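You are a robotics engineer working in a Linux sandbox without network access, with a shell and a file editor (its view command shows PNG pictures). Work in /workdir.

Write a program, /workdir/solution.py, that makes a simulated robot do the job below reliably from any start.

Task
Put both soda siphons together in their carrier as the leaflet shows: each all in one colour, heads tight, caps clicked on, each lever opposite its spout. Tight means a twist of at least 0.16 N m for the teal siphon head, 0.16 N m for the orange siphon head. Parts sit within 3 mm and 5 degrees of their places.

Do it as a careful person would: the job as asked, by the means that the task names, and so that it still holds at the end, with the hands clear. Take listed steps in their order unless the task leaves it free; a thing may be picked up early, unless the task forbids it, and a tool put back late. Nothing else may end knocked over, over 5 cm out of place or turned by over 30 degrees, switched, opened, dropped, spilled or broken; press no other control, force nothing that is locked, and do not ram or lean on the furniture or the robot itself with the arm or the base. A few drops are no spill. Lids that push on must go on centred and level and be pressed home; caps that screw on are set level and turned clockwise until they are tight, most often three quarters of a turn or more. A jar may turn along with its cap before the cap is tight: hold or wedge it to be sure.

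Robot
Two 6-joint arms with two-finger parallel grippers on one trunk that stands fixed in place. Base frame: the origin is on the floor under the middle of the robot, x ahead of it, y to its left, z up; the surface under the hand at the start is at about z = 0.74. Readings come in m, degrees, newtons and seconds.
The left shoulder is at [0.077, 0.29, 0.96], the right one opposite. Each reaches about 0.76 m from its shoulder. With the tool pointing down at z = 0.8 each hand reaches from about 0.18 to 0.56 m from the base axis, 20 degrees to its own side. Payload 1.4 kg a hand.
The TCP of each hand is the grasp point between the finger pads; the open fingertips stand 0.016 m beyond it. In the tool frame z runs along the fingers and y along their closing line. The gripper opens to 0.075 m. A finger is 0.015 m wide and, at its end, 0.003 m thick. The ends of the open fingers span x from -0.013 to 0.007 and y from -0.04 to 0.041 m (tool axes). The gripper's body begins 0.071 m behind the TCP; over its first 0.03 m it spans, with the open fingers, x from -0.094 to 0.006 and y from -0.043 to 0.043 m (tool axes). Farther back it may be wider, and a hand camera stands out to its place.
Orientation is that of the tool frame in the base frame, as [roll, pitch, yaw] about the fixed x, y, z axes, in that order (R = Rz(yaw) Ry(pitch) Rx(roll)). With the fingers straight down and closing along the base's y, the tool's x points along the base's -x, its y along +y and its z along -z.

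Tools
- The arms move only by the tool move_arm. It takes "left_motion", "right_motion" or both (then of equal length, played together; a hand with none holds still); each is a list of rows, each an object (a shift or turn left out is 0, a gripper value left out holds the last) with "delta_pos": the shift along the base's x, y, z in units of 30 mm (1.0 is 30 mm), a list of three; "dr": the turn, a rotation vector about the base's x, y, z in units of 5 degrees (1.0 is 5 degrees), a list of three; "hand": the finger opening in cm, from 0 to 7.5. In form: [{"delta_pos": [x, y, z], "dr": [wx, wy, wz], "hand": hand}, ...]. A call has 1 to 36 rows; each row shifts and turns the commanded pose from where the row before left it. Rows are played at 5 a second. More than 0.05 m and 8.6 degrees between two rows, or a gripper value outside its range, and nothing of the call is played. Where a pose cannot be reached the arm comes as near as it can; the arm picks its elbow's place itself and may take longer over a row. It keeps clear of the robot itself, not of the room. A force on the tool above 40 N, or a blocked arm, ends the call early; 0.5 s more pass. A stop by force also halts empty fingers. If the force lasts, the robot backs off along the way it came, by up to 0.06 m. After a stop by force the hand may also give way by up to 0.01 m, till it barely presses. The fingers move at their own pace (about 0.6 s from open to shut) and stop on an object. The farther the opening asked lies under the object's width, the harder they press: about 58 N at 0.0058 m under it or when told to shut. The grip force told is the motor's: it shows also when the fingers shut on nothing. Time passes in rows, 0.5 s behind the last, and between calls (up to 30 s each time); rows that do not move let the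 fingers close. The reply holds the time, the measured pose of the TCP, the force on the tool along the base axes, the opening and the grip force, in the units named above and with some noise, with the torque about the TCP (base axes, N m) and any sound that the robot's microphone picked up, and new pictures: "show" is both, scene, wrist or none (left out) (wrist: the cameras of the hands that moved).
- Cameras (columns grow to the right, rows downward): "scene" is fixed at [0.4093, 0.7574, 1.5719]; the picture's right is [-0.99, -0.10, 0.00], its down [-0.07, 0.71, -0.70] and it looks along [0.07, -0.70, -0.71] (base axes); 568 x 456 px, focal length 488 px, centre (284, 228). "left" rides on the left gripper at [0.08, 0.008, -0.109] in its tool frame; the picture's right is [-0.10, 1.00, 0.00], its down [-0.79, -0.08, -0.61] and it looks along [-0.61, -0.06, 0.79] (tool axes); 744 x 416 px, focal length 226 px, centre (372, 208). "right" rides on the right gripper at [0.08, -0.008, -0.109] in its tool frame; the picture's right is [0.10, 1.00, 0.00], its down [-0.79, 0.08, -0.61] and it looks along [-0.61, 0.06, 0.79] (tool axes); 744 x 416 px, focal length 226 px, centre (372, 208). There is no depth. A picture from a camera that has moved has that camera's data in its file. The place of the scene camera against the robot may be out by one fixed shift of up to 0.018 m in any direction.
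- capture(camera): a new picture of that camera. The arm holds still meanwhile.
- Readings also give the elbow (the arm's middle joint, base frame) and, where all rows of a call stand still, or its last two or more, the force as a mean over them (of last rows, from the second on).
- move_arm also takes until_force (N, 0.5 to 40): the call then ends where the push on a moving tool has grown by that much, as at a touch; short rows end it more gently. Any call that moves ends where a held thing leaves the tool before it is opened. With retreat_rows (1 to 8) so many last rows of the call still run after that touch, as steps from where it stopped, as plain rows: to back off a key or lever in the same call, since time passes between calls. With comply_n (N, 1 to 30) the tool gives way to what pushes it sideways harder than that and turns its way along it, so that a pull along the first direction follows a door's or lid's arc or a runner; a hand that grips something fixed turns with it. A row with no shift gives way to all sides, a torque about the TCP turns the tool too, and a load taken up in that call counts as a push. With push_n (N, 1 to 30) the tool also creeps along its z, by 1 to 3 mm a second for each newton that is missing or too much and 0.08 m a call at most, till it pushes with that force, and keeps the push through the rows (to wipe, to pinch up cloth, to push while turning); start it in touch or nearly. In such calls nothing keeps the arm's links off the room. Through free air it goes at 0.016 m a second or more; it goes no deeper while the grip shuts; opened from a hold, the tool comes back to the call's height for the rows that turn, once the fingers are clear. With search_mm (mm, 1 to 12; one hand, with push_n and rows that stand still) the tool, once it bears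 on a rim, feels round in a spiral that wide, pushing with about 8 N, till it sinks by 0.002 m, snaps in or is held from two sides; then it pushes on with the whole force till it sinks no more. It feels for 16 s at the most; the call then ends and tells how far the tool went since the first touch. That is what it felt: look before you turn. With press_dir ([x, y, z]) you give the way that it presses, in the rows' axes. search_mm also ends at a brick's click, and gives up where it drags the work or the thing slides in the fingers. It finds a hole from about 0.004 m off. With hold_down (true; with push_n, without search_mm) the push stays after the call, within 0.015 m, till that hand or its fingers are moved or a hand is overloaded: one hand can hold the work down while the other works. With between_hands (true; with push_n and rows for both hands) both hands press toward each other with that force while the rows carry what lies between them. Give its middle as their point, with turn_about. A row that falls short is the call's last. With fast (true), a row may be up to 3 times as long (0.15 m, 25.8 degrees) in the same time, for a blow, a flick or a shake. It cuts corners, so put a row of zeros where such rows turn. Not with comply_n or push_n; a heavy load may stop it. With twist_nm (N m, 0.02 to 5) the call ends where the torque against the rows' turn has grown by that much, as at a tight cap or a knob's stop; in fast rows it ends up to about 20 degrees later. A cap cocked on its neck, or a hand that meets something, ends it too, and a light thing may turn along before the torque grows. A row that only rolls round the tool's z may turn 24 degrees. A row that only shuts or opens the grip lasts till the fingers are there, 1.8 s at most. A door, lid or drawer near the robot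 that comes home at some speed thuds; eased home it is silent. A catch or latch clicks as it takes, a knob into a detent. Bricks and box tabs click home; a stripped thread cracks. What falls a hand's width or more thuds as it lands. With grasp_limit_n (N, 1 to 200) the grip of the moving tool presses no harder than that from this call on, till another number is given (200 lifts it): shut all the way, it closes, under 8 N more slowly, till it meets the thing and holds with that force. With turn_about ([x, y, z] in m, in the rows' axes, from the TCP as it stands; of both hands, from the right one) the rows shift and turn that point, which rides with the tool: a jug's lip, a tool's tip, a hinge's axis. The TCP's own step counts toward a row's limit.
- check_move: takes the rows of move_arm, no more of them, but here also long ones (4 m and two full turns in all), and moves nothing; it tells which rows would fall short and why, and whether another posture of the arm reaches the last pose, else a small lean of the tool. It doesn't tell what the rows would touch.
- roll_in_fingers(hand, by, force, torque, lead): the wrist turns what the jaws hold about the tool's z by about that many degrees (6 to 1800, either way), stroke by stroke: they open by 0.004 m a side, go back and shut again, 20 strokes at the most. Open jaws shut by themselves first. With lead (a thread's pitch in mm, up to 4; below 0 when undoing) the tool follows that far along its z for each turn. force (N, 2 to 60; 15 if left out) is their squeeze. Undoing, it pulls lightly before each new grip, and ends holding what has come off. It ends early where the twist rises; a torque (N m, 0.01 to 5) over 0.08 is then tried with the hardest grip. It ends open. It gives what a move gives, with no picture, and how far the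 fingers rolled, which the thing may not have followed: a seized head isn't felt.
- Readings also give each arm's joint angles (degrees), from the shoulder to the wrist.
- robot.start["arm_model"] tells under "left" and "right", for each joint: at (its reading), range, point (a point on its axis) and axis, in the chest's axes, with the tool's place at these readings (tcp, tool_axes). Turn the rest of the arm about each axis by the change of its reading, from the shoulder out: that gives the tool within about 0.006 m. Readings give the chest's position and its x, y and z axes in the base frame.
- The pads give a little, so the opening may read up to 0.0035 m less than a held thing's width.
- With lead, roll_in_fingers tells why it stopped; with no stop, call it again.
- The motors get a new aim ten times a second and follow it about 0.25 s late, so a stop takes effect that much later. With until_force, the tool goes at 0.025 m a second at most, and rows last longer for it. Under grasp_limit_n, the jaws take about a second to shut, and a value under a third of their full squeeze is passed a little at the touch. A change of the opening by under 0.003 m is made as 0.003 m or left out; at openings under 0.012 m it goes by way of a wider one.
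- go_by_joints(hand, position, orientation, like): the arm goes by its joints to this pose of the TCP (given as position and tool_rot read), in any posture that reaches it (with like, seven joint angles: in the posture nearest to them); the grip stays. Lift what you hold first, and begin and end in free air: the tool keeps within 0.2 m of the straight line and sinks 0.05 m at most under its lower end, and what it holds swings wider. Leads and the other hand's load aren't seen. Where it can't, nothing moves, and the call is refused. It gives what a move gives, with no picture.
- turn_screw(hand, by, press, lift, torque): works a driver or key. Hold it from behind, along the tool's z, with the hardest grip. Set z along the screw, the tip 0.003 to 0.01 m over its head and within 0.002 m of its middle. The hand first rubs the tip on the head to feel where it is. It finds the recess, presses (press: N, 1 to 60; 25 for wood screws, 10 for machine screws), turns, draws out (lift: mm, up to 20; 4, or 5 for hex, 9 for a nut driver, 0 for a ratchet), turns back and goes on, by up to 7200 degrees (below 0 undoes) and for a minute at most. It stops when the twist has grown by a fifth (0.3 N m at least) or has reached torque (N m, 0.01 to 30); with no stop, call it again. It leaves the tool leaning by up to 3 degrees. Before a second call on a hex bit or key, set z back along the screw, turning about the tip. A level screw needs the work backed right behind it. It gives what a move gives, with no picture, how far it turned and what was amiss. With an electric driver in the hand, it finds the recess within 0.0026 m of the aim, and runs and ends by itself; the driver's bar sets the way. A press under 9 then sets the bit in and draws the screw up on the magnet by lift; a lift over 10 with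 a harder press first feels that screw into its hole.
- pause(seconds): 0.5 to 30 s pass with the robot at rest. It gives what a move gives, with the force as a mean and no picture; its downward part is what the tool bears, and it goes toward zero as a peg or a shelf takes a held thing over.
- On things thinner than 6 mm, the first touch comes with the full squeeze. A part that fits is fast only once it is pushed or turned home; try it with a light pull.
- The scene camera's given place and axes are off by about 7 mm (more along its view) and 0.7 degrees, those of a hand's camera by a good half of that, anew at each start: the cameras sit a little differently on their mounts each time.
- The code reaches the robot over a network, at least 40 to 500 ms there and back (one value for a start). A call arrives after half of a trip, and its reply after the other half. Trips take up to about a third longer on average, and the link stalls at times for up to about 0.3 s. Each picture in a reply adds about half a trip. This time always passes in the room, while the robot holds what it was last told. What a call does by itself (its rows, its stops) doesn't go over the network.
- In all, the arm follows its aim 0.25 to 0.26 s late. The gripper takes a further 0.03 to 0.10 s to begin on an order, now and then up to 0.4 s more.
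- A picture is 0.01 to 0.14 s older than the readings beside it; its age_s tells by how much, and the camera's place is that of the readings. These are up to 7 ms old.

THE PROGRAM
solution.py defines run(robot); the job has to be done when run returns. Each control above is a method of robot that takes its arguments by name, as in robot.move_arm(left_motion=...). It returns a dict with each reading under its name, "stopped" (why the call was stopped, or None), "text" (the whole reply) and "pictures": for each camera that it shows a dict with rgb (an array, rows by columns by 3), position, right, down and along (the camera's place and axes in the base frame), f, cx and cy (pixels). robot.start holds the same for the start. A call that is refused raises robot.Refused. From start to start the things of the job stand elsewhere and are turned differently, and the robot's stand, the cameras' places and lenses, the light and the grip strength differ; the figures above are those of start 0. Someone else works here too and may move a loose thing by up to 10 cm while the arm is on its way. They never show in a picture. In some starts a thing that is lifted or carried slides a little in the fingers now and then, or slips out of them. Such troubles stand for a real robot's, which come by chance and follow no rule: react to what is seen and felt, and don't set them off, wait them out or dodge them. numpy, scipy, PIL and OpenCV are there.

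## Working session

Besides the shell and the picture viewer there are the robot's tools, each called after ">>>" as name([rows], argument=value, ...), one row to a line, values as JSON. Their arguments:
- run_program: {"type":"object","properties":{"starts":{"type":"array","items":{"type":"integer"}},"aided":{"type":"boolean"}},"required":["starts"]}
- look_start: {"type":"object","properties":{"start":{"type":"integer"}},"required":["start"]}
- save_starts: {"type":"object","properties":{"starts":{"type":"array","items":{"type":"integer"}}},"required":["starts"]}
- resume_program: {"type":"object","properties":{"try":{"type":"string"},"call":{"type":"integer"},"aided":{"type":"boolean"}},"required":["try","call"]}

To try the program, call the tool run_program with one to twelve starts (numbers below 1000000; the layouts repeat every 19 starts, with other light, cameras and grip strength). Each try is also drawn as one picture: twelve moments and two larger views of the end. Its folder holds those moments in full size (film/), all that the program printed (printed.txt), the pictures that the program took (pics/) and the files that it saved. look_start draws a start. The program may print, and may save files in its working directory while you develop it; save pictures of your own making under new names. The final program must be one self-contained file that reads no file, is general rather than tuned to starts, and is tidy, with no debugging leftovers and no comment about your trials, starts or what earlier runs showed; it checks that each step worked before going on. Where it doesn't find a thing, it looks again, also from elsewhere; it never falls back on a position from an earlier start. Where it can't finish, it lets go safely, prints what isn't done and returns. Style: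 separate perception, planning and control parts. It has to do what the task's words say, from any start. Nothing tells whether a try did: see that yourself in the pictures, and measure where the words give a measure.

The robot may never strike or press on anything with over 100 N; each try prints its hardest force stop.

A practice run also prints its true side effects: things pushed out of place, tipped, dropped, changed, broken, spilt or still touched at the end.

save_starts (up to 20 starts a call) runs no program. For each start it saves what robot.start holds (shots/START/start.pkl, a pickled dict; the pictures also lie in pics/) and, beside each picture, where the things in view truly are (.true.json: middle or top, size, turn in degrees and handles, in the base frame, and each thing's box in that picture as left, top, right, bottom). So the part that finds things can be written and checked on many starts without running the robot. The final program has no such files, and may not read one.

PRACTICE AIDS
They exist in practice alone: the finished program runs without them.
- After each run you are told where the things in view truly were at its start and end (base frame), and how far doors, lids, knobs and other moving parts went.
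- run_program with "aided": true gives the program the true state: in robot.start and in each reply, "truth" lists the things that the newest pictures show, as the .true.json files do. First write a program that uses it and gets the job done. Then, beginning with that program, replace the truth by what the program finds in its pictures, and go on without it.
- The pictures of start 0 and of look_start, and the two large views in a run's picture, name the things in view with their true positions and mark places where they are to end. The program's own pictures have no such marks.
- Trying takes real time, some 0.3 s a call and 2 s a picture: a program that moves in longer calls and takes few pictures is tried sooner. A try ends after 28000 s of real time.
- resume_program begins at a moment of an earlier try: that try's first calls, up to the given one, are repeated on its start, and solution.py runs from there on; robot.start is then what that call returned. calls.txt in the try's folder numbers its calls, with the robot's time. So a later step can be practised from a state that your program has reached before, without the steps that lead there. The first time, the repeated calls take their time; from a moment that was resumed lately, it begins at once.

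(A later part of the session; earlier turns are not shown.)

```bash
cd /workdir && cat src/view.py src/world.py
```

```text
# ======================================================================================
# Perception: pictures
# ======================================================================================

GREYS = ('white', 'steel', 'paper')


def band(x, low, high, soft):
    return np.clip(np.minimum(x - low, high - x) / soft + 0.5, 0, 1)


def sample(image, pixels):
    pixels = pixels.astype(np.float32)
    return cv2.remap(image, pixels[..., 0], pixels[..., 1], cv2.INTER_LINEAR, borderMode=cv2.BORDER_REPLICATE)


class View:
    """One picture, its colours sorted into materials, and the pose T of the camera that took it."""

    def __init__(self, picture, balance=None):
        self.f, self.centre = picture['f'], np.array([picture['cx'], picture['cy']]) - 0.5
        axes = np.column_stack([picture[name] for name in ('right', 'down', 'along')])
        self.T = pose(picture['position'], Rotation.from_matrix(axes).as_matrix())
        raw = np.asarray(picture['rgb'], np.float32)
        self.size = np.array(raw.shape[1::-1])
        smooth = cv2.GaussianBlur(raw, (0, 0), 0.7)
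        self.balance = self.grey_of(smooth) if balance is None else balance
        self.rgb = raw / self.balance
        hue, self.sat, self.val = cv2.split(cv2.cvtColor(smooth / self.balance, cv2.COLOR_RGB2HSV))
        self.hue = (hue + 60) % 360 - 60
        self.masks = {}

    @staticmethod
    def grey_of(rgb):
        top, low = rgb.max(2), rgb.min(2)
        greys = np.vstack([rgb[(top - low < 0.3 * top) & (top > 100) & (top < 245)], np.ones(3)])
        return np.median(greys / greys.mean(1, keepdims=True), 0).astype(np.float32)

    def mask(self, colour):
        """How much each pixel looks like that material, from 0 to 1."""
        if colour not in self.masks:
            hue, sat, val = self.hue, self.sat, self.val
            if colour in GREYS:
                mask = band(sat, -1, 0.25, 0.1) * band(val, 0 if colour == 'steel' else 70, 999, 30)
            elif colour == 'black':
                mask = band(val, -99, 100, 30) * band(sat * val, -99, 16, 8)
            else:
                hues, sats = {'teal': ((160, 198, 8), (0.3, 9, 0.15)), 'red': ((-10, 12, 4), (0.33, 9, 0.15)),
                              'orange': ((12, 28, 4), (0.55, 9, 0.12)), 'brown': ((15, 28, 4), (0.28, 0.6, 0.1)),
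                              'wood': ((27, 62, 4), (0.2, 0.68, 0.1)), 'brass': ((29, 55, 4), (0.35, 9, 0.15))}[colour]
                if colour not in ('teal', 'red'):
                    hue = hue - np.clip(val - 140, 0, 130) * 0.07  # warm colours turn yellow where they are bright
                mask = band(hue, *hues) * band(sat, *sats) * band(sat * val, 12, 999, 8)
            self.masks[colour] = mask.astype(np.float32)
        return self.masks[colour]

    def project(self, points):
        """Pixels and depths of points."""
        P = (points - self.T[:3, 3]) @ self.T[:3, :3]
        return self.centre + self.f * P[..., :2] / np.maximum(P[..., 2:], 1e-3), P[..., 2]

    def shows(self, pixels, depths, margin=3):
        return (depths > 0.02) & (pixels > margin).all(-1) & (pixels < self.size - 1 - margin).all(-1)

    def at_height(self, pixel, z):
        """The point at height z that lies behind a pixel."""
        ray = self.T[:3, :3] @ np.append((pixel - self.centre) / self.f, 1)
        return self.T[:3, 3] + ray * (z - self.T[2, 3]) / min(ray[2], -1e-3)

    def paint(self, image, solids, T, corner=(0, 0), scale=1, value=255):
        """Draws the silhouettes of solids into an image that starts at the pixel `corner`."""
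        for piece in (piece for solid in solids for piece in solid.pieces):
            pixels, depths = self.project(carry(T, piece))
            if (depths > 0.02).sum() > 2:
                pixels = ((pixels[depths > 0.02] + 0.5 - corner) * scale - 0.5).clip(-9999, 9999)
                cv2.fillConvexPoly(image, cv2.convexHull((pixels * 16).astype(np.int32)), value, cv2.LINE_8, 4)


class Outline:
    """Points on those edges of a shape that face a view, with their normals in the picture."""

    def __init__(self, view, shape, T, count=200):
        a, b, n1, n2 = shape.edges
        sight = unit(carry(inverse(T), view.T[:3, 3]) - (a + b) / 2)
        facing1, facing2 = (n1 * sight).sum(1), (n2 * sight).sum(1)
        rim = (facing1 > 0) != (facing2 > 0)
        edges = np.nonzero(rim | (np.minimum(facing1, facing2) > 0.15) & ((n1 * n2).sum(1) < 0.5))[0]
        (first, z1), (last, z2) = view.project(carry(T, a[edges])), view.project(carry(T, b[edges]))
        lengths = norm(last - first, axis=1) * (view.shows(first, z1, -9) & view.shows(last, z2, -9))
        ends = np.cumsum(lengths)
        self.spacing = max(1.5, lengths.sum() / count)
        stations = np.arange(self.spacing / 2, lengths.sum(), self.spacing)
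        k = np.searchsorted(ends, stations)
        t, edges = ((stations - ends[k]) / lengths[k] + 1)[:, None], edges[k]
        self.local = a[edges] * (1 - t) + b[edges] * t
        self.lifted = carry(T, self.local + 0.8 * MM * unit(n1[edges] + n2[edges]))
        self.pixels, depths = view.project(carry(T, self.local))
        self.normals = unit((last - first)[k][:, ::-1] * [1, -1])
        self.normals *= np.where(((view.project(self.lifted)[0] - self.pixels) * self.normals).sum(1) < 0, -1, 1)[:, None]
        self.rim, self.colours = rim[edges], shape.colours[edges]
        self.keep(view.shows(self.pixels, depths))

    def __len__(self):
        return len(self.local)

    def keep(self, chosen):
        for name in ('local', 'lifted', 'pixels', 'normals', 'rim', 'colours'):
            setattr(self, name, getattr(self, name)[chosen])

    def slopes(self, view, T):
        """How far the points have moved along their normals, and how they move on with a twist of the shape."""
        points = carry(T, self.local)
        pixels, depths = view.project(points)
        gain = np.column_stack([self.normals * view.f, ((view.centre - pixels) * self.normals).sum(1)])
        gain = gain / np.maximum(depths, 0.02)[:, None] @ view.T[:3, :3].T
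        return ((pixels - self.pixels) * self.normals).sum(1), np.hstack([gain, np.cross(points, gain)])

    def across(self, offsets):
        return self.pixels[:, None] + self.normals[:, None] * offsets[:, None]

    def material(self, view, offsets):
        """How much the picture looks like the shape's own material at offsets along the normals."""
        found = np.zeros((len(self), len(offsets)), np.float32)
        for colour in set(self.colours):
            found[self.colours == colour] = sample(view.mask(colour), self.across(offsets)[self.colours == colour])
        return found

    def contrast(self, view, offsets):
        """How sharply the colour changes across the outline, at offsets half a pixel apart."""
        tangents = self.normals[:, None, ::-1] * [1, -1]
        strips = sum(sample(view.rgb, self.across(offsets) + tangents * t) for t in (-1, 0, 1)) / 3
        change = 2 * ndimage.gaussian_filter1d(strips, 1.3, axis=1, order=1, mode='nearest')
        grey = change.mean(2, keepdims=True)
        return np.sqrt(((change - grey) ** 2).sum(2) + 0.5 * grey[..., 0] ** 2)

    def seek_colour(self, view, reach):
        """Offsets to where the material ends, within each point's reach in pixels, and how clear they are."""
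        offsets = np.arange(-int(reach.max()) - 5, int(reach.max()) + 6.0)
        drop = ndimage.correlate1d(self.material(view, offsets), np.array([1, 1, 1, 0, -1, -1, -1]) / 3, mode='nearest')
        best = (drop * nearness(offsets, reach)).argmax(1)
        clear = drop[np.arange(len(self)), best] * self.rim * ~np.isin(self.colours, GREYS)
        return offsets[best], np.where(clear > 0.4, clear, 0)

    def seek_edge(self, view, reach):
        """Offsets, to a fraction of a pixel, to the sharpest change of colour within reach, and how clear they are."""
        offsets = np.arange(-int(reach.max()) - 4, int(reach.max()) + 4.1, 0.5)
        size, material = self.contrast(view, offsets), self.material(view, offsets)
        within, without = np.maximum(np.roll(material, 3, 1), np.roll(material, 5, 1)), np.roll(material, -4, 1)
        peak = (size >= np.roll(size, 1, 1)) & (size > np.roll(size, -1, 1))
        worth = np.sqrt(size) * peak * (0.15 + within) * (1 - 0.4 * without) * nearness(offsets, reach)
        i, best = np.arange(len(self)), worth.argmax(1).clip(1, len(offsets) - 2)
        left, middle, right = size[i, best - 1], size[i, best], size[i, best + 1]
        found = offsets[best] + 0.25 * (right - left) / np.maximum(2 * middle - left - right, 1e-6)
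        clear = np.clip((middle - 2.5) / 8, 0, 1) * (worth[i, best] > 0) * (within[i, best] > 0.3)
        return np.where(clear > 0, found, 0), clear


def nearness(offsets, reach):
    t = offsets / reach[:, None]
    return np.exp(-0.85 * t * t) * (abs(t) <= 1)


def drop_hidden(view, outlines, bodies):
    """Takes those points out of the outlines that one of the (shape, pose, margin) bodies hides."""
    points = np.vstack([np.zeros((0, 3))] + [outline.lifted for outline in outlines])
    seen = np.ones(len(points), bool)
    for shape, T, margin in bodies:
        back = inverse(T)
        seen[seen] = ~shape.hides(carry(back, points[seen]), carry(back, view.T[:3, 3]), margin)
    for outline, own in zip(outlines, np.split(seen, np.cumsum([len(outline) for outline in outlines]))):
        outline.keep(own)
# ======================================================================================
# Perception: the joint estimate
# ======================================================================================

class Belief:
    """Small corrections x to all frames and to the arms' readings, with their joint covariance P."""

    def __init__(self):
        self.x, self.P = np.zeros(0), np.zeros((0, 0))

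    def add(self, spreads, means=0.0):
        slot = slice(len(self.x), len(self.x) + len(spreads))
        self.x, self.P = np.append(self.x, np.zeros(len(spreads)) + means), np.pad(self.P, (0, len(spreads)))
        self.P[slot, slot] = np.diag(np.square(spreads))
        return slot

    def weigh(self, prior, J, info, pull):
        """One Gauss-Newton step from `prior` with evidence on J x. Returns the covariance that would follow."""
        PJ = self.P @ J.T
        gain = np.linalg.solve((np.eye(len(J)) + info @ J @ PJ).T, PJ.T).T
        self.x = prior + gain @ (pull + info @ J @ (self.x - prior))
        P = self.P - gain @ info @ PJ.T
        return (P + P.T) / 2

    def observe(self, J, miss, spread):
        info = np.diag(1 / np.square(spread))
        self.P = self.weigh(self.x, J, info, info @ miss)

    def rewrite(self, slot, rows):
        """The corrections in a slot become the given mix of all the old ones."""
        self.P[slot] = rows @ self.P
        self.P[:, slot] = self.P @ rows.T


def six(shifts, turns):
    return np.r_[np.broadcast_to(shifts, 3), np.broadcast_to(turns, 3)]


class Frame:
    """A pose that is known only roughly, and rides on a parent frame or on the base."""

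    def __init__(self, belief, local=np.eye(4), spread=np.zeros(6), parent=None):
        self.belief, self.local, self.parent = belief, local, parent
        self.slot = belief.add(spread)

    @property
    def T(self):
        own = self.local @ displacement(self.belief.x[self.slot])
        return own if self.parent is None else self.parent.T @ own

    def jacobian(self):
        """The frame's twist in the base frame for each unit of the belief's corrections."""
        J = np.zeros((6, len(self.belief.x))) if self.parent is None else self.parent.jacobian()
        J[:, self.slot] += adjoint(self.T)
        return J

    def against(self, other, point):
        """The same for a point of this frame, less that of another frame."""
        return adjoint(pose(-point)) @ (self.jacobian() - (0 if other is None else other.jacobian()))

    def doubt(self, other, point):
        """The spread of the frame's pose against another frame, along the base's axes."""
        J = self.against(other, point)
        return np.sqrt(abs(((J @ self.belief.P) * J).sum(1)))

    def put(self, T, parent=None):
        """Gives the frame a new mean pose and parent; what is known of its error stays."""
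        self.parent, self.local = parent, T if parent is None else inverse(parent.T) @ T
        self.belief.x[self.slot] = 0

    def take_over(self, frame, parent=None):
        """Takes a frame's present pose and error, and from now on rides on `parent`."""
        J = frame.against(parent, np.zeros(3))
        self.put(frame.T, parent)
        self.belief.rewrite(self.slot, adjoint(inverse(self.T)) @ J)

    def rides_on(self, other):
        return self.parent is not None and (self.parent is other or self.parent.rides_on(other))


class Thing(Frame):
    """A part or fixture. Its play is how it can shift and turn unseen, along the base's axes."""
    SLIDES, LOOSE, FIXED = six((MM, MM, 0), (0, 0, 1.5 * DEG)), six(MM, 2 * DEG), six(0.1 * MM, 0.2 * DEG)

    def __init__(self, belief, kind, colour):
        super().__init__(belief)
        self.kind, self.colour, self.shape = kind, colour, part_shape(kind, colour)
        self.name = f'{colour} {kind}'
        self.found, self.missed, self.upset, self.play = False, False, False, self.SLIDES

    @property
    def middle(self):
        return carry(self.T, self.shape.middle)

    def attach(self, parent, play):
        """From now on the thing rides on another frame, or on the base."""
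        self.take_over(self, parent)
        self.play = play

    def reset(self, T, spread, play, parent=None, camera=None):
        """Starts afresh with the thing at T. If a camera saw it there on the table, it shares that camera's error."""
        self.put(T, parent)
        J = np.zeros((6, len(self.belief.x)))
        if camera is not None:
            ray, seen = T[:3, 3] - camera.T[:3, 3], camera.against(None, T[:3, 3])
            J[:3], J[5] = seen[:3] - np.outer(ray / min(ray[2], -0.3 * norm(ray)), seen[2]), seen[5]
            J[2] = 0
        self.belief.rewrite(self.slot, adjoint(pose(R=T[:3, :3].T)) @ J)
        self.loosen(spread)
        self.found, self.missed, self.play = True, False, play

    def loosen(self, spread, pivot=None):
        """Adds to the error, along the axes of the pose `pivot` and about its origin."""
        A = adjoint(inverse(self.T) @ (pose(self.middle) if pivot is None else pivot))
        A[5] *= self.kind not in ROUND
        self.belief.P[self.slot, self.slot] += (A * np.square(spread)) @ A.T

    def expect(self, T, spread, frame=None):
        """Takes as evidence that the thing lies at T, a pose that rides on `frame`."""
        self.belief.observe(self.against(frame, T[:3, 3]), mismatch(self.T, T), spread)


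class Hand(Frame):
    """Where a tool truly is: the readings, with offsets, give and backlash in the joints, and some wobble."""
    WOBBLE, BACKLASH = six(0.5 * MM, 0.1 * DEG), 0.15 * DEG
    # For each joint: a fixed offset, give under the arm's weight, slack taken up by weight, and by the last move.
    TYPICAL = np.array([[0, 0, 0, 0, 0, 0], [0, .05, .1, .2, .3, 0], [0, 0, 0, 0, .08, .16], [-.14, -.06, -.02, -.02, -.06, -.06]]) * DEG
    SPREADS = np.array([[1, 1, 1.5, 2.5, 2.5, 2.5], [0, .03, .08, .2, .3, 0], [0, 0, 0, .1, .05, .05], [.05] * 6]) * DEG
    JOINT_SIGNS = {'left': (-1, 1, 1, 1, 1, 1), 'right': (1, 1, 1, 1, -1, -1)}

    def __init__(self, belief, side, reply):
        self.side, self.name = side, f'{side} hand'
        self.foot = Frame(belief, pose(FEET[side]), six(8 * MM, DEG))
        self.errors = belief.add(self.SPREADS.ravel(), self.TYPICAL.ravel())
        self.belief, self.parent, self.slot = belief, self.foot, belief.add(self.WOBBLE)
        self.gap, self.last_way = reply[f'{side}_finger_gap'], np.zeros(6)
        self.take(self.joints_in(reply))
        read = pose(FEET[side]) @ forward(self.reading)
        self.camera = Frame(belief, inverse(read) @ View(reply['pictures'][side]).T, six((3 * MM, 3 * MM, 5 * MM), 0.4 * DEG), self)
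        self.fingers = [Finger(self, sign) for sign in FINGERS]
        belief.observe(self.against(None, read[:3, 3])[:3], np.zeros(3), np.full(3, 8 * MM))

    def joints_in(self, reply):
        """The joint readings, refined by the reading of the tool's pose."""
        q = (np.delete(reply[f'{self.side}_joint angles'], 2) - (0, 0, 0, 0, 90, 0)) * self.JOINT_SIGNS[self.side] * DEG
        R = Rotation.from_euler('xyz', reply[f'{self.side}_tool_rot'], degrees=True).as_matrix()
        T, frames = pose(np.subtract(reply[f'{self.side}_position'], FEET[self.side]), R), joint_frames(q)
        weights = six(DEG / MM, 1)
        J = joint_twists(frames, T[:3, 3]) * weights[:, None]
        return q + np.linalg.solve(J.T @ J + np.eye(6), J.T @ (weights * mismatch(frames[6], T)))

    def causes_at(self, q):
        torques = weight_torques(q)
        return np.array([np.ones(6), torques, np.tanh(torques / 0.05), self.last_way])

    def take(self, reading):
        self.reading, self.causes = reading, self.causes_at(reading)

    def offsets(self, causes):
        return (causes * self.belief.x[self.errors].reshape(4, 6)).sum(0)

    def follow(self, reply, path=None):
        """Takes in new readings, after a move along `path` or after holding still."""
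        self.gap, reading = reply[f'{self.side}_finger_gap'], self.joints_in(reply)
        travel = abs(reading - self.reading).max()
        if path is None and travel < 0.15 * DEG:
            return
        q = self.reading
        for later in [] if path is None else path:
            later = np.where(abs(later - reading) > DEG, later, q)
            self.last_way, q = np.clip(self.last_way + (later - q) / self.BACKLASH, -1, 1), later
        self.last_way = np.clip(self.last_way + (reading - q) / self.BACKLASH, -1, 1)
        self.take(reading)
        self.forget_wobble(0.96 * math.exp(-travel / (8 * DEG)))

    def forget_wobble(self, kept, size=1.0):
        self.belief.x[self.slot] *= kept
        self.belief.rewrite(self.slot, kept * np.eye(len(self.belief.x))[self.slot])
        self.belief.P[self.slot, self.slot] += (1 - kept ** 2) * np.diag((size * self.WOBBLE) ** 2)

    @property
    def joints(self):
        return self.reading + self.offsets(self.causes)

    @property
    def local(self):
        return forward(self.joints)

    def frames(self, readings):
        """The true frames of the joints and the tool at other readings."""
        return self.foot.T @ joint_frames(readings + self.offsets(self.causes))

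    def readings_for(self, tools):
        """The readings at which the tool truly is at these poses, or NaN."""
        return joints_for(inverse(self.foot.T) @ tools @ displacement(-self.belief.x[self.slot])) - self.offsets(self.causes)

    def jacobian(self):
        J = super().jacobian()
        J[:, self.errors] += np.tile(joint_twists(self.frames(self.reading), np.zeros(3)), 4) * self.causes.ravel()
        return J

    def bodies(self, reading=None):
        """The arm's own (shape, pose, margin), as it may hide things or be in the way."""
        frames = self.frames(self.reading if reading is None else reading)
        T = frames[6] @ displacement(self.belief.x[self.slot])
        return ([(shape, T @ shift(y=sign * self.gap / 2), 1.5 * MM) for sign, shape in FINGERS.items()]
                + [(PALM, T, 3 * MM), (CAMERA_BODY, T, 3 * MM)] + [(shape, frames[joint], 8 * MM) for joint, shape in LINKS])


class Finger:
    """An empty finger, whose outline tells how the camera sits on the hand."""

    def __init__(self, hand, sign):
        self.hand, self.sign, self.shape, self.jacobian = hand, sign, FINGERS[sign], hand.jacobian

    @property
    def T(self):
        return self.hand.T @ shift(y=self.sign * self.hand.gap / 2)


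class Sighting:
    """What one view tells of one thing."""
    POINT_NOISE, EDGE_BIAS, SHAPE_ERROR = 0.3, 0.2, six(0.12 * MM, 0.15 * DEG)

    def __init__(self, view, thing):
        self.view, self.thing = view, thing
        self.outline = outline = Outline(view, thing.shape, thing.T)
        if isinstance(thing, Finger) and len(outline):
            backdrop = sample(view.val, outline.across(np.array([10.0])))[:, 0]
            outline.keep(outline.rim & (outline.local[:, 2] > -0.044) & (backdrop > 110))

    def seek(self, P, narrowing):
        """Looks for the outline as far off as it may be. Returns the widest reach, in pixels."""
        outline, T = self.outline, self.thing.T
        outline.pixels = self.view.project(carry(T, outline.local))[0]
        self.J = self.thing.jacobian() - self.view.camera.jacobian()
        slopes = outline.slopes(self.view, T)[1]
        spreads = np.sqrt(abs(((slopes @ (self.J @ P @ self.J.T)) * slopes).sum(1)))
        self.reach = np.clip(np.minimum(3 * spreads + 1, 18) * narrowing, 1.8, None)
        self.offsets, self.clear = outline.seek_edge(self.view, self.reach)
        wide = (self.reach > 5) & ~np.isin(outline.colours, GREYS)
        if wide.any():
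            offsets, clear = outline.seek_colour(self.view, self.reach)
            self.offsets[wide], self.clear[wide] = offsets[wide], clear[wide]
        return self.reach.max()

    def evidence(self, sharpness):
        """Information on the thing's twist against the camera, and the pull on it, less what may be bias."""
        T = self.thing.T
        moved, slopes = self.outline.slopes(self.view, T)
        self.misses = self.offsets - moved
        weights = self.clear / (1 + (self.misses * sharpness / self.reach) ** 2) ** 2
        weights *= min(1, self.outline.spacing / 4) / (self.POINT_NOISE * np.maximum(1, self.reach / 3)) ** 2
        A = np.column_stack([slopes, self.outline.rim])
        bias = np.diag([0] * 6 + [self.EDGE_BIAS])
        bias[:6, :6] = adjoint(pose(carry(T, self.outline.local.mean(0)))) * self.SHAPE_ERROR
        info, pull = A.T @ (A * weights[:, None]), A.T @ (weights * self.misses)
        lessen = np.linalg.inv(np.eye(7) + info @ bias @ bias.T)
        return (lessen @ info)[:6, :6], (lessen @ pull)[:6]

    def judge(self):
        """How long the visible rim is, and how much of it has the right colour inside and an edge on it."""
        outline = self.outline
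        main = outline.rim & (outline.colours != 'steel')
        self.length = main.sum() * outline.spacing
        inside = outline.material(self.view, np.array([-6.0, -4, -3, -2, -1])).max(1) > 0.4
        self.coloured = inside[main].mean() if main.any() else 0
        depths = self.view.project(carry(self.thing.T, outline.local))[1]
        self.edged = ((self.clear > 0.1) & (abs(self.misses) < 0.6 + 0.3 * MM * self.view.f / depths))[main].mean() if main.any() else 0
        self.telling = self.length > 45
        self.agrees = self.coloured > 0.55 and self.edged > 0.3


class World:
    """All that is believed about the things and the hands, and the latest views of them."""
    MEMORY = 12

    def __init__(self, reply):
        self.belief = belief = Belief()
        self.hands = {side: Hand(belief, side, reply) for side in FEET}
        self.cameras = {side: hand.camera for side, hand in self.hands.items()}
        self.cameras['scene'] = Frame(belief, View(reply['pictures']['scene']).T, six(14 * MM, 0.6 * DEG))
        self.balances = {name: View(reply['pictures'][name]).balance for name in self.cameras}
        self.views, self.spare_frames = [], [Frame(belief) for _ in range(self.MEMORY)]
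        self.leaflet, self.carrier, self.stand = (Thing(belief, *pair) for pair in
                                                  (('leaflet', 'paper'), ('carrier', 'wood'), ('stand', 'brown')))
        self.bottles, self.heads, self.caps = ([Thing(belief, kind, colour) for colour in ('teal', 'orange')]
                                               for kind in ('bottle', 'head', 'cap'))
        self.seals, self.pins, self.tubes = ([Thing(belief, *pair) for _ in range(2)] for pair in
                                             (('seal', 'red'), ('pin', 'brass'), ('tube', 'white')))
        self.things = [self.leaflet, self.carrier, *self.bottles, self.stand, *self.tubes, *self.heads, *self.caps,
                       *self.seals, *self.pins]

    def known(self):
        return [thing for thing in self.things if thing.found]

    def other(self, hand):
        return next(other for other in self.hands.values() if other is not hand)

    def load_of(self, hand):
        return next((thing for thing in self.known() if thing.parent is hand), None)

    def view_of(self, name, picture):
        view = View(picture, self.balances[name])
        view.name, view.camera, view.T, view.robot_cover = name, self.cameras[name], self.cameras[name].T, None
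        return view

    def robot_bodies(self, view):
        if view.robot_cover is not None:
            return view.robot_bodies
        return [body for side, hand in self.hands.items() for body in hand.bodies()
                if side != view.name or body[0] in (PALM, *FINGERS.values())]

    def remember(self, view):
        """Notes with a view where the camera and the robot were, so that it can be searched later."""
        frame = self.spare_frames.pop() if self.spare_frames else self.views.pop(0).camera
        frame.take_over(view.camera)
        view.camera, view.T, view.robot_bodies = frame, frame.T, self.robot_bodies(view)
        view.robot_cover = np.zeros(view.size[::-1], np.uint8)
        for shape, T, _ in view.robot_bodies:
            view.paint(view.robot_cover, shape.solids, T)
        self.views.append(view)

    def sightings(self, view, things):
        sightings = [Sighting(view, thing) for thing in things]
        bodies = [(thing.shape, thing.T, MM) for thing in self.known()] + self.robot_bodies(view)
        if any(isinstance(thing, Finger) for thing in things):
            bodies = [(shape, T, 0) for shape, T, _ in bodies]
        drop_hidden(view, [sighting.outline for sighting in sightings], bodies)
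        return [sighting for sighting in sightings if len(sighting.outline) > 5]

    def fit(self, view, things, prior=None):
        """Moves the belief till the outlines of the things lie on the picture's edges."""
        belief = self.belief
        prior = belief.x.copy() if prior is None else prior
        narrowing, reach, sightings = 1.0, math.inf, []
        while reach > 1.8:
            view.T = view.camera.T
            if reach > 4:
                sightings = self.sightings(view, things)
            if not sightings:
                return {}
            reach = max(sighting.seek(belief.P, narrowing) for sighting in sightings)
            narrowing *= 0.55
            J = np.vstack([sighting.J for sighting in sightings])
            for sharpness in (1.5, 2.5, 3):
                infos, pulls = zip(*(sighting.evidence(sharpness) for sighting in sightings))
                P = belief.weigh(prior, J, block_diag(*infos), np.concatenate(pulls))
                view.T = view.camera.T
        belief.P = P
        for sighting in sightings:
            sighting.judge()
        return {sighting.thing: sighting for sighting in sightings}

    def aim(self, view, things):
        """Fits a camera whose direction is still rough: first tries turns of it for the best overlap of colours."""
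        prior = self.belief.x.copy()
        steps = np.arange(-10, 10.1, 1.25) * DEG
        turns = np.array(list(itertools.product(steps, steps, steps[::4] * 0.8)))
        scores = np.zeros(len(turns))
        view.T = view.camera.T
        for thing in things:
            points = carry(thing.T, thing.shape.skin[::len(thing.shape.skin) // 60])
            seen = carry(pose(R=Rotation.from_rotvec(-turns).as_matrix()) @ inverse(view.T), points)
            pixels = view.centre + view.f * seen[..., :2] / np.maximum(seen[..., 2:], 1e-3)
            blurred = cv2.GaussianBlur(view.mask(thing.colour), (0, 0), 2) * (thing.colour not in GREYS)
            scores += (sample(blurred, pixels) * view.shows(pixels, seen[..., 2])).sum(1)
        best = turns[np.argmax(scores - 0.03 * (norm(turns, axis=1) / DEG) ** 2)]
        info = np.eye(3) / (0.3 * DEG) ** 2
        self.belief.weigh(prior, view.camera.jacobian()[3:], info, info @ view.T[:3, :3] @ best)
        return self.fit(view, things, prior)

    def track(self, view):
        """Fits a view. A thing that fits badly may have shifted; one that isn't there is left out and marked as missed."""
        belief = self.belief
        things = [thing for thing in self.known() if thing is not self.leaflet]
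        fit = self.aim if view.camera.doubt(self.carrier, view.T[:3, 3])[3:].max() > DEG else self.fit
        x, P = belief.x.copy(), belief.P.copy()

        def attempt(shifted, absent):
            belief.x, belief.P = x.copy(), P.copy()
            for thing in shifted:
                thing.loosen(5 * thing.play)
            return fit(view, [thing for thing in things if thing not in absent])

        first = attempt([], [])
        doubtful = [thing for thing, sighting in first.items() if sighting.telling and sighting.edged < 0.65]
        second = attempt(doubtful, []) if doubtful else {}
        shifted = [thing for thing in doubtful if thing in second and second[thing].edged > max(first[thing].edged + 0.2, 0.55)]
        best = {thing: second[thing] if thing in shifted else first[thing] for thing in first}
        absent = [thing for thing, sighting in best.items() if not sighting.agrees]
        for thing, sighting in best.items():
            thing.missed = not sighting.agrees if sighting.telling else thing.missed
        return attempt(shifted, absent) if doubtful or absent else first
```

```bash
cd /workdir && cat src/find.py src/plan.py
```

```text
# ======================================================================================
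# Perception: finding things
# ======================================================================================

TABLE_X, TABLE_Y = (0.19, 0.95), (-0.76, 0.68)


class Finder:
    """Looks for things on the table in some views, wherever nothing else is known to be."""

    def __init__(self, world, views):
        self.world, self.views = world, views
        for view in views:
            view.T = view.camera.T

    def uncovered(self, view, thing):
        """1 where the picture shows neither the robot nor another known thing."""
        cover = view.robot_cover.copy()
        for other in self.world.known():
            if other not in (thing, self.world.leaflet) and not other.rides_on(thing):
                view.paint(cover, other.shape.solids, other.T)
        return (cv2.dilate(cover, np.ones((3, 3), np.uint8)) == 0).astype(np.float32)

    @staticmethod
    def match(view, free, thing, T, slack):
        """Slides the silhouette up to `slack` pixels over its colour: the best score, the share in view, the slide."""
        pixels, depths = view.project(carry(T, thing.shape.skin[::7]))
        if not view.shows(pixels, depths).any() or depths.min() < 0.03:
            return 0.0, 0.0, np.zeros(2)
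        extent = np.ptp(pixels, axis=0)
        scale = min(3.0, 44 / extent.max())
        corner, size = pixels.min(0) - 6 / scale, (extent * scale).astype(int) + 13
        inside = np.zeros(size[::-1], np.uint8)
        view.paint(inside, [s for s in thing.shape.solids if s.colour == thing.colour], T, corner, scale, 1)
        ring = cv2.dilate(inside, np.ones((7, 7), np.uint8)) - inside
        pad = int(slack * scale) + 1
        warp = np.column_stack([np.eye(2) * scale, (0.5 - corner) * scale - 0.5 + pad])
        mask, free = (cv2.warpAffine(image, warp, tuple(size + 2 * pad)) for image in (view.mask(thing.colour), free))
        seen = cv2.matchTemplate(free, inside.astype(np.float32), cv2.TM_CCORR)
        scores = cv2.matchTemplate(mask * free, (2.0 * inside - 0.8 * ring).astype(np.float32), cv2.TM_CCORR) - seen
        best, area = np.unravel_index(scores.argmax(), scores.shape), max(1, inside.sum())
        weight = min(1.0, math.sqrt(area) / scale / 20)
        return weight * scores[best] / area, weight * seen[best] / area, (np.array(best[::-1]) - pad) / scale

    def possible(self, view, point):
        leaflet = self.world.leaflet
        back = inverse(leaflet.T)
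        return (TABLE_X[0] < point[0] < TABLE_X[1] and TABLE_Y[0] < point[1] < TABLE_Y[1]
                and not (leaflet.found and leaflet.shape.hides(carry(back, [point]), carry(back, view.T[:3, 3]))[0]))

    def guesses(self, view, free, thing, near):
        """For each patch of the thing's colour and each way to rest, the poses that fit the patch best."""
        patches = cv2.morphologyEx((view.mask(thing.colour) * free > 0.5).astype(np.uint8), cv2.MORPH_CLOSE, np.ones((3, 3), np.uint8))
        _, _, stats, middles = cv2.connectedComponentsWithStats(patches)
        for (_, _, width, height, area), pixel in zip(stats[1:], middles[1:]):
            for lean, spins in RESTS[thing.kind][:None if thing.upset else 1]:
                rest = resting(thing.shape, lean, spins[0] if spins else 0)
                spot = view.at_height(pixel, carry(rest, thing.shape.middle)[2])
                span = np.ptp(thing.shape.solids[0].skin, axis=0).mean() * view.f / view.project(spot)[1]
                if area < max(8, 0.1 * span ** 2) or not self.possible(view, spot) or near and norm(spot[:2] - near[0][:2]) > near[1]:
                    continue
                trials = []
                for yaw in range(0, 360, 15) if spins else range(0, 180, 6) if thing.kind in ('carrier', 'stand') else [0]:
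                    T = shift(*spot[:2]) @ turn('z', yaw * DEG) @ rest
                    score, _, slide = self.match(view, free, thing, T, max(width, height, span) / 2)
                    trials.append((score, pose(view.at_height(pixel + slide, spot[2]) - spot) @ T))
                trials.sort(key=lambda trial: -trial[0])
                yield from (T for score, T in trials[:4] if score > 0.03)

    def agreement(self, frees, thing, T):
        """How well all the views bear out a pose, from -1 to 1."""
        results = [self.match(view, free, thing, T, 1.5 + 2 * MM * view.f / norm(T[:3, 3] - view.T[:3, 3]))
                   for view, free in zip(self.views, frees)]
        return sum(result[0] for result in results) / (0.3 + sum(result[1] for result in results))

    def best_pose(self, thing, near=None):
        """The best supported pose on the table and its agreement; `near` is a point and a radius."""
        frees = [self.uncovered(view, thing) for view in self.views]
        guesses = [T for view, free in zip(self.views, frees) for T in self.guesses(view, free, thing, near)]
        return max(((T, self.agreement(frees, thing, T)) for T in guesses), key=lambda pair: pair[1], default=(None, -1))

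    def best_spin(self, thing, T, spins):
        """Which of these turns about its own axis puts the spout or lever on edges in the pictures."""
        metal = Shape([solid for solid in thing.shape.solids if solid.colour == 'steel'])
        scores = np.zeros(len(spins))
        for view in self.views:
            outlines = [Outline(view, metal, T @ turn('z', spin), 50) for spin in spins]
            others = [(other.shape, other.T, 0) for other in self.world.known() if other is not thing]
            drop_hidden(view, outlines, [(Shape(thing.shape.solids[:1]), T, 0), *others, *view.robot_bodies])
            for k, outline in enumerate(outlines):
                outline.keep(outline.rim)
                if len(outline):
                    sharp = outline.contrast(view, np.arange(-4, 4.1, 0.5))[:, 5:-5].max(1)
                    grey = outline.material(view, np.array([-2.0]))[:, 0]
                    scores[k] += outline.spacing * (np.minimum(sharp / 12, 1) * (0.3 + 0.7 * grey) - 0.5).sum()
        return T @ turn('z', spins[scores.argmax()])

    def with_spin(self, thing, T):
        """Completes a pose that was found by colour alone."""
        if thing.kind not in ('head', 'cap'):
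            return T
        if abs(T[2, 2]) > 0.5:
            return self.best_spin(thing, T, np.arange(0, 360, 8) * DEG)
        spins = np.array(dict(RESTS[thing.kind])[90]) * DEG
        return self.best_spin(thing, T @ turn('z', math.pi - heading(T[2, :2] * [1, -1])), spins)

    def leaflet_pose(self):
        """The pose at which the leaflet's rim has light paper inside and something darker outside."""
        width, height, lean = LEAFLET
        t = np.linspace(0.03, 0.97, 10)[:, None]
        corners = np.array([(0, -width / 2, 0), (0, -width / 2, height), (0, width / 2, height), (0, width / 2, 0)]) * MM
        sides = list(zip(corners, np.roll(corners, -1, 0)))
        rim = np.vstack([a + t * (b - a) for a, b in sides])
        outward = np.repeat([unit(np.cross(b - a, (-1, 0, 0))) for a, b in sides], len(t), 0)
        best, spans = np.array([0.75, 0, 0]), np.array([0.2, 0.5, 40 * DEG])
        for step in (0.02, 0.008, 0.003):
            trials = best + np.array(list(itertools.product(*(np.arange(-s, s + 1e-6, d) for s, d in zip(spans, np.array([1, 1, 4]) * step)))))
            poses = shift(trials[:, 0], trials[:, 1], TABLE) @ turn('z', trials[:, 2]) @ turn('y', lean * DEG)
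            scores = np.zeros(len(trials))
            for view in self.views:
                light = cv2.GaussianBlur(view.val * (view.sat < 0.3), (0, 0), 1.5)
                (inner, depths), (outer, _) = (view.project(carry(poses, rim + sign * step * outward)) for sign in (-0.7, 0.7))
                clear = view.shows(inner, depths) & view.shows(outer, depths) & (sample(view.robot_cover, outer) == 0)
                inner, outer = sample(light, inner), sample(light, outer)
                scores += (clear * (inner > 110) * (np.clip((inner - outer) / 35, -1, 1) - 0.3)).sum(1) - 0.3 * (clear * (inner <= 110)).sum(1)
            best, spans = trials[scores.argmax()], np.array([2, 2, 8]) * step
        return shift(best[0], best[1], TABLE) @ turn('z', best[2])
# ======================================================================================
# Planning: free space
# ======================================================================================

PARKED = np.array([0, -20, 105, 55, 0, 0]) * DEG
PARKED_YAW = {'left': 25 * DEG, 'right': -25 * DEG}


def balls(points, radius):
    return np.column_stack([points, np.full(len(points), radius)])


# The arm as balls (middle, radius); parts far from the fingertips are given some room to spare.
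LINK_BALLS = [(joint, balls(np.linspace(a, b, 2 + int(norm(np.subtract(b, a)) / 35)) * MM, (radius + 8) * MM))
              for joint, a, b, radius in RODS]
BODY_BALLS = balls(thin_out(np.vstack([PALM.skin, CAMERA_BODY.skin]), 0.018), 9 * MM)
FINGER_SKIN = FINGERS[1].skin
FINGER_BALLS = np.vstack([balls(thin_out(FINGER_SKIN[FINGER_SKIN[:, 2] > -0.015], 0.004), 0),
                          balls(thin_out(FINGER_SKIN[FINGER_SKIN[:, 2] <= -0.015], 0.012), 3 * MM)])


def hand_balls(gap):
    finger = FINGER_BALLS + (0, gap / 2, 0, 0)
    return np.vstack([BODY_BALLS, finger, finger * (1, -1, 1, 1)])


def room_distance(points):
    """The distance to the table, the wall and the robot's own stand."""
    x, y, z = np.moveaxis(points, -1, 0)
    stand = np.max([x - 0.17, abs(y) - 0.45, z - 0.885], 0)
    return np.min([z - TABLE, y - TABLE_Y[0] + 0.02, stand, np.hypot(x + 0.07, y) - 0.06], 0)


def obstacles_for(world, hand, but=()):
    """The things that a hand doesn't carry, as (shape, pose, margin)."""
    return [(thing.shape, thing.T, 0.01 if thing is world.leaflet else 0) for thing in world.known()
            if thing not in but and not thing.rides_on(hand)]


def clearance(hand, readings, gap, obstacles, load=None):
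    """How far the arm and its load keep from everything at each of these readings, up to 4 cm."""
    on_tool = hand_balls(gap)
    if load is not None:
        on_tool = np.vstack([on_tool, balls(carry(inverse(hand.T) @ load.T, thin_out(load.shape.skin, 0.008)), 0)])
    frames, groups = hand.frames(readings), [*LINK_BALLS, (6, on_tool)]
    points = np.concatenate([carry(frames[:, joint], own[:, :3]) for joint, own in groups], 1)
    radii = np.broadcast_to(np.concatenate([own[:, 3] for _, own in groups]), points.shape[:2])
    gaps = np.minimum(room_distance(points) - radii, 0.04)
    for shape, T, margin in obstacles:
        offsets = points - carry(T, shape.middle)
        near = np.einsum('...i,...i', offsets, offsets) < (shape.radius + margin + radii + gaps) ** 2
        if near.any():
            gaps[near] = np.minimum(gaps[near], shape.distance(carry(inverse(T), points[near])) - radii[near] - margin)
    return gaps.min(1)


def strain(readings):
    """How awkward postures are; infinite out of reach."""
    room = np.nan_to_num(np.minimum(readings - JOINT_LOW, JOINT_HIGH - readings), nan=0.0)
    cost = (np.maximum(1 - room / (25 * DEG), 0) ** 2).sum(-1) * 2 + (readings[..., 4] / (80 * DEG)) ** 2
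    return np.where(room.min(-1) > 3 * DEG, cost, np.inf)


def span(a, b):
    """About how far the hand travels between two postures."""
    return norm((b - a) * (0.55, 0.55, 0.45, 0.27, 0.22, 0.12), axis=-1)


def find_route(world, hand, goal, gap):
    """Postures that lead from the present one to the goal by free straight lines, or None."""
    obstacles, load = obstacles_for(world, hand) + world.other(hand).bodies(), world.load_of(hand)
    ends = np.array([hand.reading, goal])
    at_ends = clearance(hand, ends, gap, obstacles, load)

    def free(a, b):
        path = np.linspace(a, b, 2 + int(span(a, b) / 0.012))
        need = np.minimum((at_ends[:, None] - 2 * MM + 0.2 * span(ends[:, None], path)).min(0), 0.025)
        return (clearance(hand, path, gap, obstacles, load) >= need).all()

    tools = hand.frames(ends)[:, 6]
    inward = unit((hand.foot.T[:3, 3] - tools[:, :3, 3]) * (1, 1, 0))
    nodes = np.vstack([ends, *(hand.readings_for(pose(back * inward + up * UP) @ tools)
                               for up in (0.04, 0.1, 0.18) for back in (0, 0.08, 0.18)),
                       *(ends - (0, lift * DEG, 0, 0, 0, 0) for lift in (12, 30))])
    for extra in (0, 60):
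        wild = np.random.default_rng(0).normal((ends.mean(0) + PARKED) / 2, 25 * DEG, (extra, 6))
        nodes = np.vstack([nodes, wild])
        nodes = np.vstack([ends, nodes[2:][np.isfinite(strain(nodes[2:]))]])
        lengths, checked = span(nodes[:, None], nodes) + 0.05, set()
        while True:
            distances, before = dijkstra(lengths, indices=1, return_predecessors=True)
            if np.isinf(distances[0]):
                break
            chain = [0]
            while chain[-1] != 1:
                chain.append(before[chain[-1]])
            blocked = next((pair for pair in zip(chain, chain[1:])
                            if pair not in checked and (checked.add(pair) or not free(*nodes[list(pair)]))), None)
            if blocked is None:
                return nodes[chain[1:]]
            lengths[blocked] = lengths[blocked[::-1]] = np.inf
    return None


def find_viewpoint(world, hand, points, across=None, also_clear=(), through=(), nearest=0.19, jitter=0.0):
    """A posture from which the hand's camera has the points in plain sight, best square to the direction `across`."""
    target, mount = points.mean(0), inverse(hand.T) @ hand.camera.T
    bearing, drop, distance, aside = np.array(list(itertools.product(
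        np.arange(-120, 121, 12) * DEG, np.array([15, 27, 40, 55, 70]) * DEG, nearest * np.array([1, 1.25, 1.6, 2.1]),
        np.array([-30, 0, 30]) * DEG))).T
    sights = np.column_stack([np.cos(bearing) * np.cos(drop), np.sin(bearing) * np.cos(drop), -np.sin(drop)])
    tools = tool_pose(target - distance[:, None] * sights, bearing + aside, 75 * DEG - drop) @ pose(-mount[:3, 3])
    readings = hand.readings_for(tools)
    costs = strain(readings) / 2 + 2 * distance / nearest + span(hand.reading, readings) + abs(aside) / 2 + drop
    costs += np.random.default_rng(len(world.views) + int(1e6 * abs(target[0]))).normal(0, jitter, len(costs))
    if across is not None:
        costs += 6 * (sights @ across) ** 2
    bodies, opaque = (obstacles_for(world, hand, but) + world.other(hand).bodies() for but in ((), through))
    for k in np.argsort(costs)[:min(300, np.isfinite(costs).sum())]:
        eye = (tools[k] @ mount)[:3, 3]
        hidden = np.any([shape.hides(carry(inverse(T), points), carry(inverse(T), eye), margin) for shape, T, margin in opaque], 0)
        if hidden.mean() < 0.3 and clearance(hand, readings[[k]], hand.gap, bodies + list(also_clear))[0] > 0.02:
            return readings[k]
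    return None


# ======================================================================================
# Planning: grasps, and places to take hold anew
# ======================================================================================

# Bands to grip, the better one first: the heights that the fingers keep between, the width, and
# the z on the pads at which the part's axis passes (all in mm).
BANDS = {'bottle': [(118, 137, 31.6, 3)], 'seal': [(6, 15, 27, 10)], 'tube': [(128, 142, 18, 9), (95, 126, 8, 12)],
         'head': [(38, 47, 33.2, 9), (6, 29, 41.4, 6)], 'pin': [(21, 32, 15.6, 10)], 'cap': [(4, 22, 33.6, 6)]}
SPINS, LEANS = np.arange(0, 360, 15) * DEG, np.arange(-180, 180, 7.5) * DEG
OPENING = 0.016


@functools.cache
def grasps_of(kind):
    """The ways to hold a kind of part: the tool's poses in the part's frame, the widths and what each costs."""
    shape, grasps = part_shape(kind, ''), []
    tip = np.array([(FINGER_NEAR, 0, 16), (-4.4, 0, 16), (-9.7, 0, 12), (-16, 0, 3)]) * MM
    for (rank, band), lean in itertools.product(enumerate(BANDS[kind]), LEANS):
        low, high, width, depth = np.multiply(band, MM)
        G = tool_pose((0, 0, 0), 0, lean) @ shift(MM, 0, -depth)
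        heights = carry(G, tip)[:, 2]
        G = shift(z=low - heights.min() if abs(lean) < 91 * DEG else high - heights.max()) @ G
        axis = np.outer(np.arange(low, high, MM / 2), UP)
        touch = (FINGERS[1].distance(carry(inverse(G), axis) + (0, MM, 0)) < 0).sum() * MM / 2
        spun = turn('z', SPINS[:1 if kind in ROUND else None]) @ G
        hand = np.vstack([hand_balls(width + 0.004), hand_balls(width + OPENING)[len(BODY_BALLS):]])
        gaps = (shape.distance(carry(spun, hand[:, :3])) - hand[:, 3]).min(1)
        metal = np.min([solid.distance(carry(spun, hand[:, :3])).min(1) for solid in shape.solids[1:]] + [np.ones(len(spun))], 0)
        if touch > 3.5 * MM:
            costs = 0.5 * rank + 3 * MM / touch + np.maximum(1 - metal / 0.008, 0) ** 2
            grasps += [(T, width, cost) for T, gap, cost in zip(spun, gaps, costs) if gap > 1.2 * MM]
    return [np.array(column) for column in zip(*grasps)]


def free_spots(world, part):
    """Places on the table, within easy reach, with room for a part and a hand around it."""
    spots = np.array(list(itertools.product(np.arange(0.3, 0.53, 0.025), np.arange(-0.5, 0.51, 0.025), [TABLE + 0.01])))
    room = np.min([thing.shape.distance(carry(inverse(thing.T), spots)) for thing in world.known() if thing is not part], 0)
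    chosen = []
    for k in np.argsort(-np.minimum(room, 0.12) + 0.01 * abs(spots[:, 1])):
        if room[k] > part.shape.radius / 2 + 0.035 and all(norm(spots[k] - other) > 0.07 for other in chosen):
            chosen.append(spots[k])
    return chosen


class Leg:
    """One hand at one place of a part: the part's pose, the tool's pose on it, and the width there."""

    def __init__(self, hand, place, grasp, width, rise, at_goal):
        self.hand, self.place, self.grasp, self.width, self.rise, self.at_goal = hand, place, grasp, width, rise, at_goal

    @property
    def tool(self):
        return self.place @ self.grasp


class Transfer:
    """The ways to bring a part from where it is (station 0) to its goal (station 1), perhaps by stations on the table."""
    REGRASP = 4.0

    def __init__(self, world, part, goals, rises, by_table):
        self.world, self.part, self.hands = world, part, list(world.hands.values())
        self.grasps, self.widths, grasp_costs = grasps_of(part.kind)
        self.held = None
        if part.parent in self.hands:
            self.grasps = np.concatenate([self.grasps, [inverse(part.T) @ part.parent.T]])
            self.widths, grasp_costs = np.append(self.widths, part.parent.gap), np.append(grasp_costs, 0)
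            self.held = 2 * (len(self.grasps) - 1) + self.hands.index(part.parent)
        alike = turn('z', SPINS[:None if part.kind in ROUND else 1])
        stations = [(part.T @ alike)[:None if self.held is None else 0], goals] + (self.table_stations(alike) if by_table else [])
        self.places, self.stations = np.concatenate(stations), np.repeat(range(len(stations)), [len(own) for own in stations])
        self.rises = np.append(rises, np.full(len(stations) - 2, 0.045))[self.stations]

        ups = self.places[:, 2, :3]
        slant, pitch = ups @ self.grasps[:, :3, 1].T, ups @ self.grasps[:, :3, 2].T
        camera_low = self.places[:, 2, 3:] + ups @ carry(self.grasps, (0.1, 0, -0.097)).T
        place, grasp = np.nonzero((abs(slant) < np.where(abs(ups[:, 2:]) < 0.5, 0.75, 0.2)) & (pitch < 0.1) & (camera_low > TABLE + 0.005))
        costs = grasp_costs[grasp] / 2 + 5 * slant[place, grasp] ** 2 + 0.4 * (1 + pitch[place, grasp])
        costs = np.column_stack([costs + self.strains(hand, place, grasp) for hand in self.hands])
        edge, side = np.nonzero(np.isfinite(costs))
        self.place, self.hold, self.cost = place[edge], 2 * grasp[edge] + side, costs[edge, side]
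        self.station, self.checked = self.stations[self.place], np.zeros(len(edge), bool)

    def table_stations(self, alike):
        part, rests = self.part, []
        for lean, spins in RESTS[part.kind]:
            if lean == 0 or lean < 180 and (part.kind in ('head', 'tube') or part.T[2, 2] < 0.5 and part.upset):
                yaws = SPINS[:1] if lean == 0 and part.kind in ROUND else SPINS[::2]
                rests += [turn('z', yaw) @ resting(part.shape, lean, spin) for spin in spins or [0] for yaw in yaws]
        return [shift(*spot[:2]) @ rest @ alike for spot in free_spots(self.world, part) for rest in rests]

    def strains(self, hand, place, grasp):
        tools = self.places[place] @ self.grasps[grasp]
        costs = strain(hand.readings_for(tools))
        near = np.isfinite(costs)
        costs[near] += strain(hand.readings_for(shift(z=self.rises[place[near]]) @ tools[near]))
        return costs / 2

    def leg(self, edge):
        place, (grasp, side) = self.place[edge], divmod(self.hold[edge], 2)
        return Leg(self.hands[side], self.places[place], self.grasps[grasp], self.widths[grasp], self.rises[place], self.station[edge] == 1)

    def check(self, edge):
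        """Adds to an edge's cost for how near the hand comes to things on its way down and up."""
        leg = self.leg(edge)
        readings = leg.hand.readings_for(shift(z=np.linspace(0.004, leg.rise, 4)) @ leg.tool)
        obstacles = obstacles_for(self.world, leg.hand, [self.part])
        room = min(clearance(leg.hand, readings, leg.width + OPENING, obstacles + [(self.part.shape, leg.place, -0.003)]))
        self.cost[edge] += 3 * max(1 - room / 0.008, 0) ** 2 if room > 0.002 else np.inf
        self.checked[edge] = True

    def best_leg(self):
        """What to do next on the cheapest way: where to take the part, or where to put it if it is held."""
        while True:
            left = np.full(self.stations.max() + 2, np.inf)
            left[1] = 0
            for _ in range(4):
                putting, onward = self.cost + left[self.station], np.full(2 * len(self.grasps), np.inf)
                np.minimum.at(onward, self.hold, putting)
                taking = np.where(self.hold == self.held, np.inf, self.cost + onward[self.hold] + self.REGRASP)
                np.minimum.at(left, self.station, taking)
            chain, options = [], np.nonzero(self.station == 0 if self.held is None else self.hold == self.held)[0]
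            holding = self.held is not None
            while not (chain and self.station[chain[-1]] == 1):
                totals = (self.cost + left[self.station] if holding else taking)[options]
                if not np.isfinite(totals).any() or len(chain) > 10:
                    return None
                chain.append(options[totals.argmin()])
                if not self.checked[chain[-1]]:
                    ranked = options[np.argsort(totals)[:np.isfinite(totals).sum()]]
                    for edge in ranked[~self.checked[ranked]][:6]:
                        self.check(edge)
                    break
                options = np.nonzero(self.station == self.station[chain[-1]] if holding else self.hold == self.hold[chain[-1]])[0]
                holding = not holding
            else:
                self.chain, self.total = chain, sum(self.cost[chain])
                return self.leg(chain[0])


def next_leg(world, part, goals, rises):
    """The next leg of a part's way; straight to the goal unless that is too awkward."""
    direct = Transfer(world, part, goals, rises, False)
    leg = direct.best_leg()
    if leg is not None and direct.total < Transfer.REGRASP + 2:
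        return leg
    return Transfer(world, part, goals, rises, True).best_leg()
```

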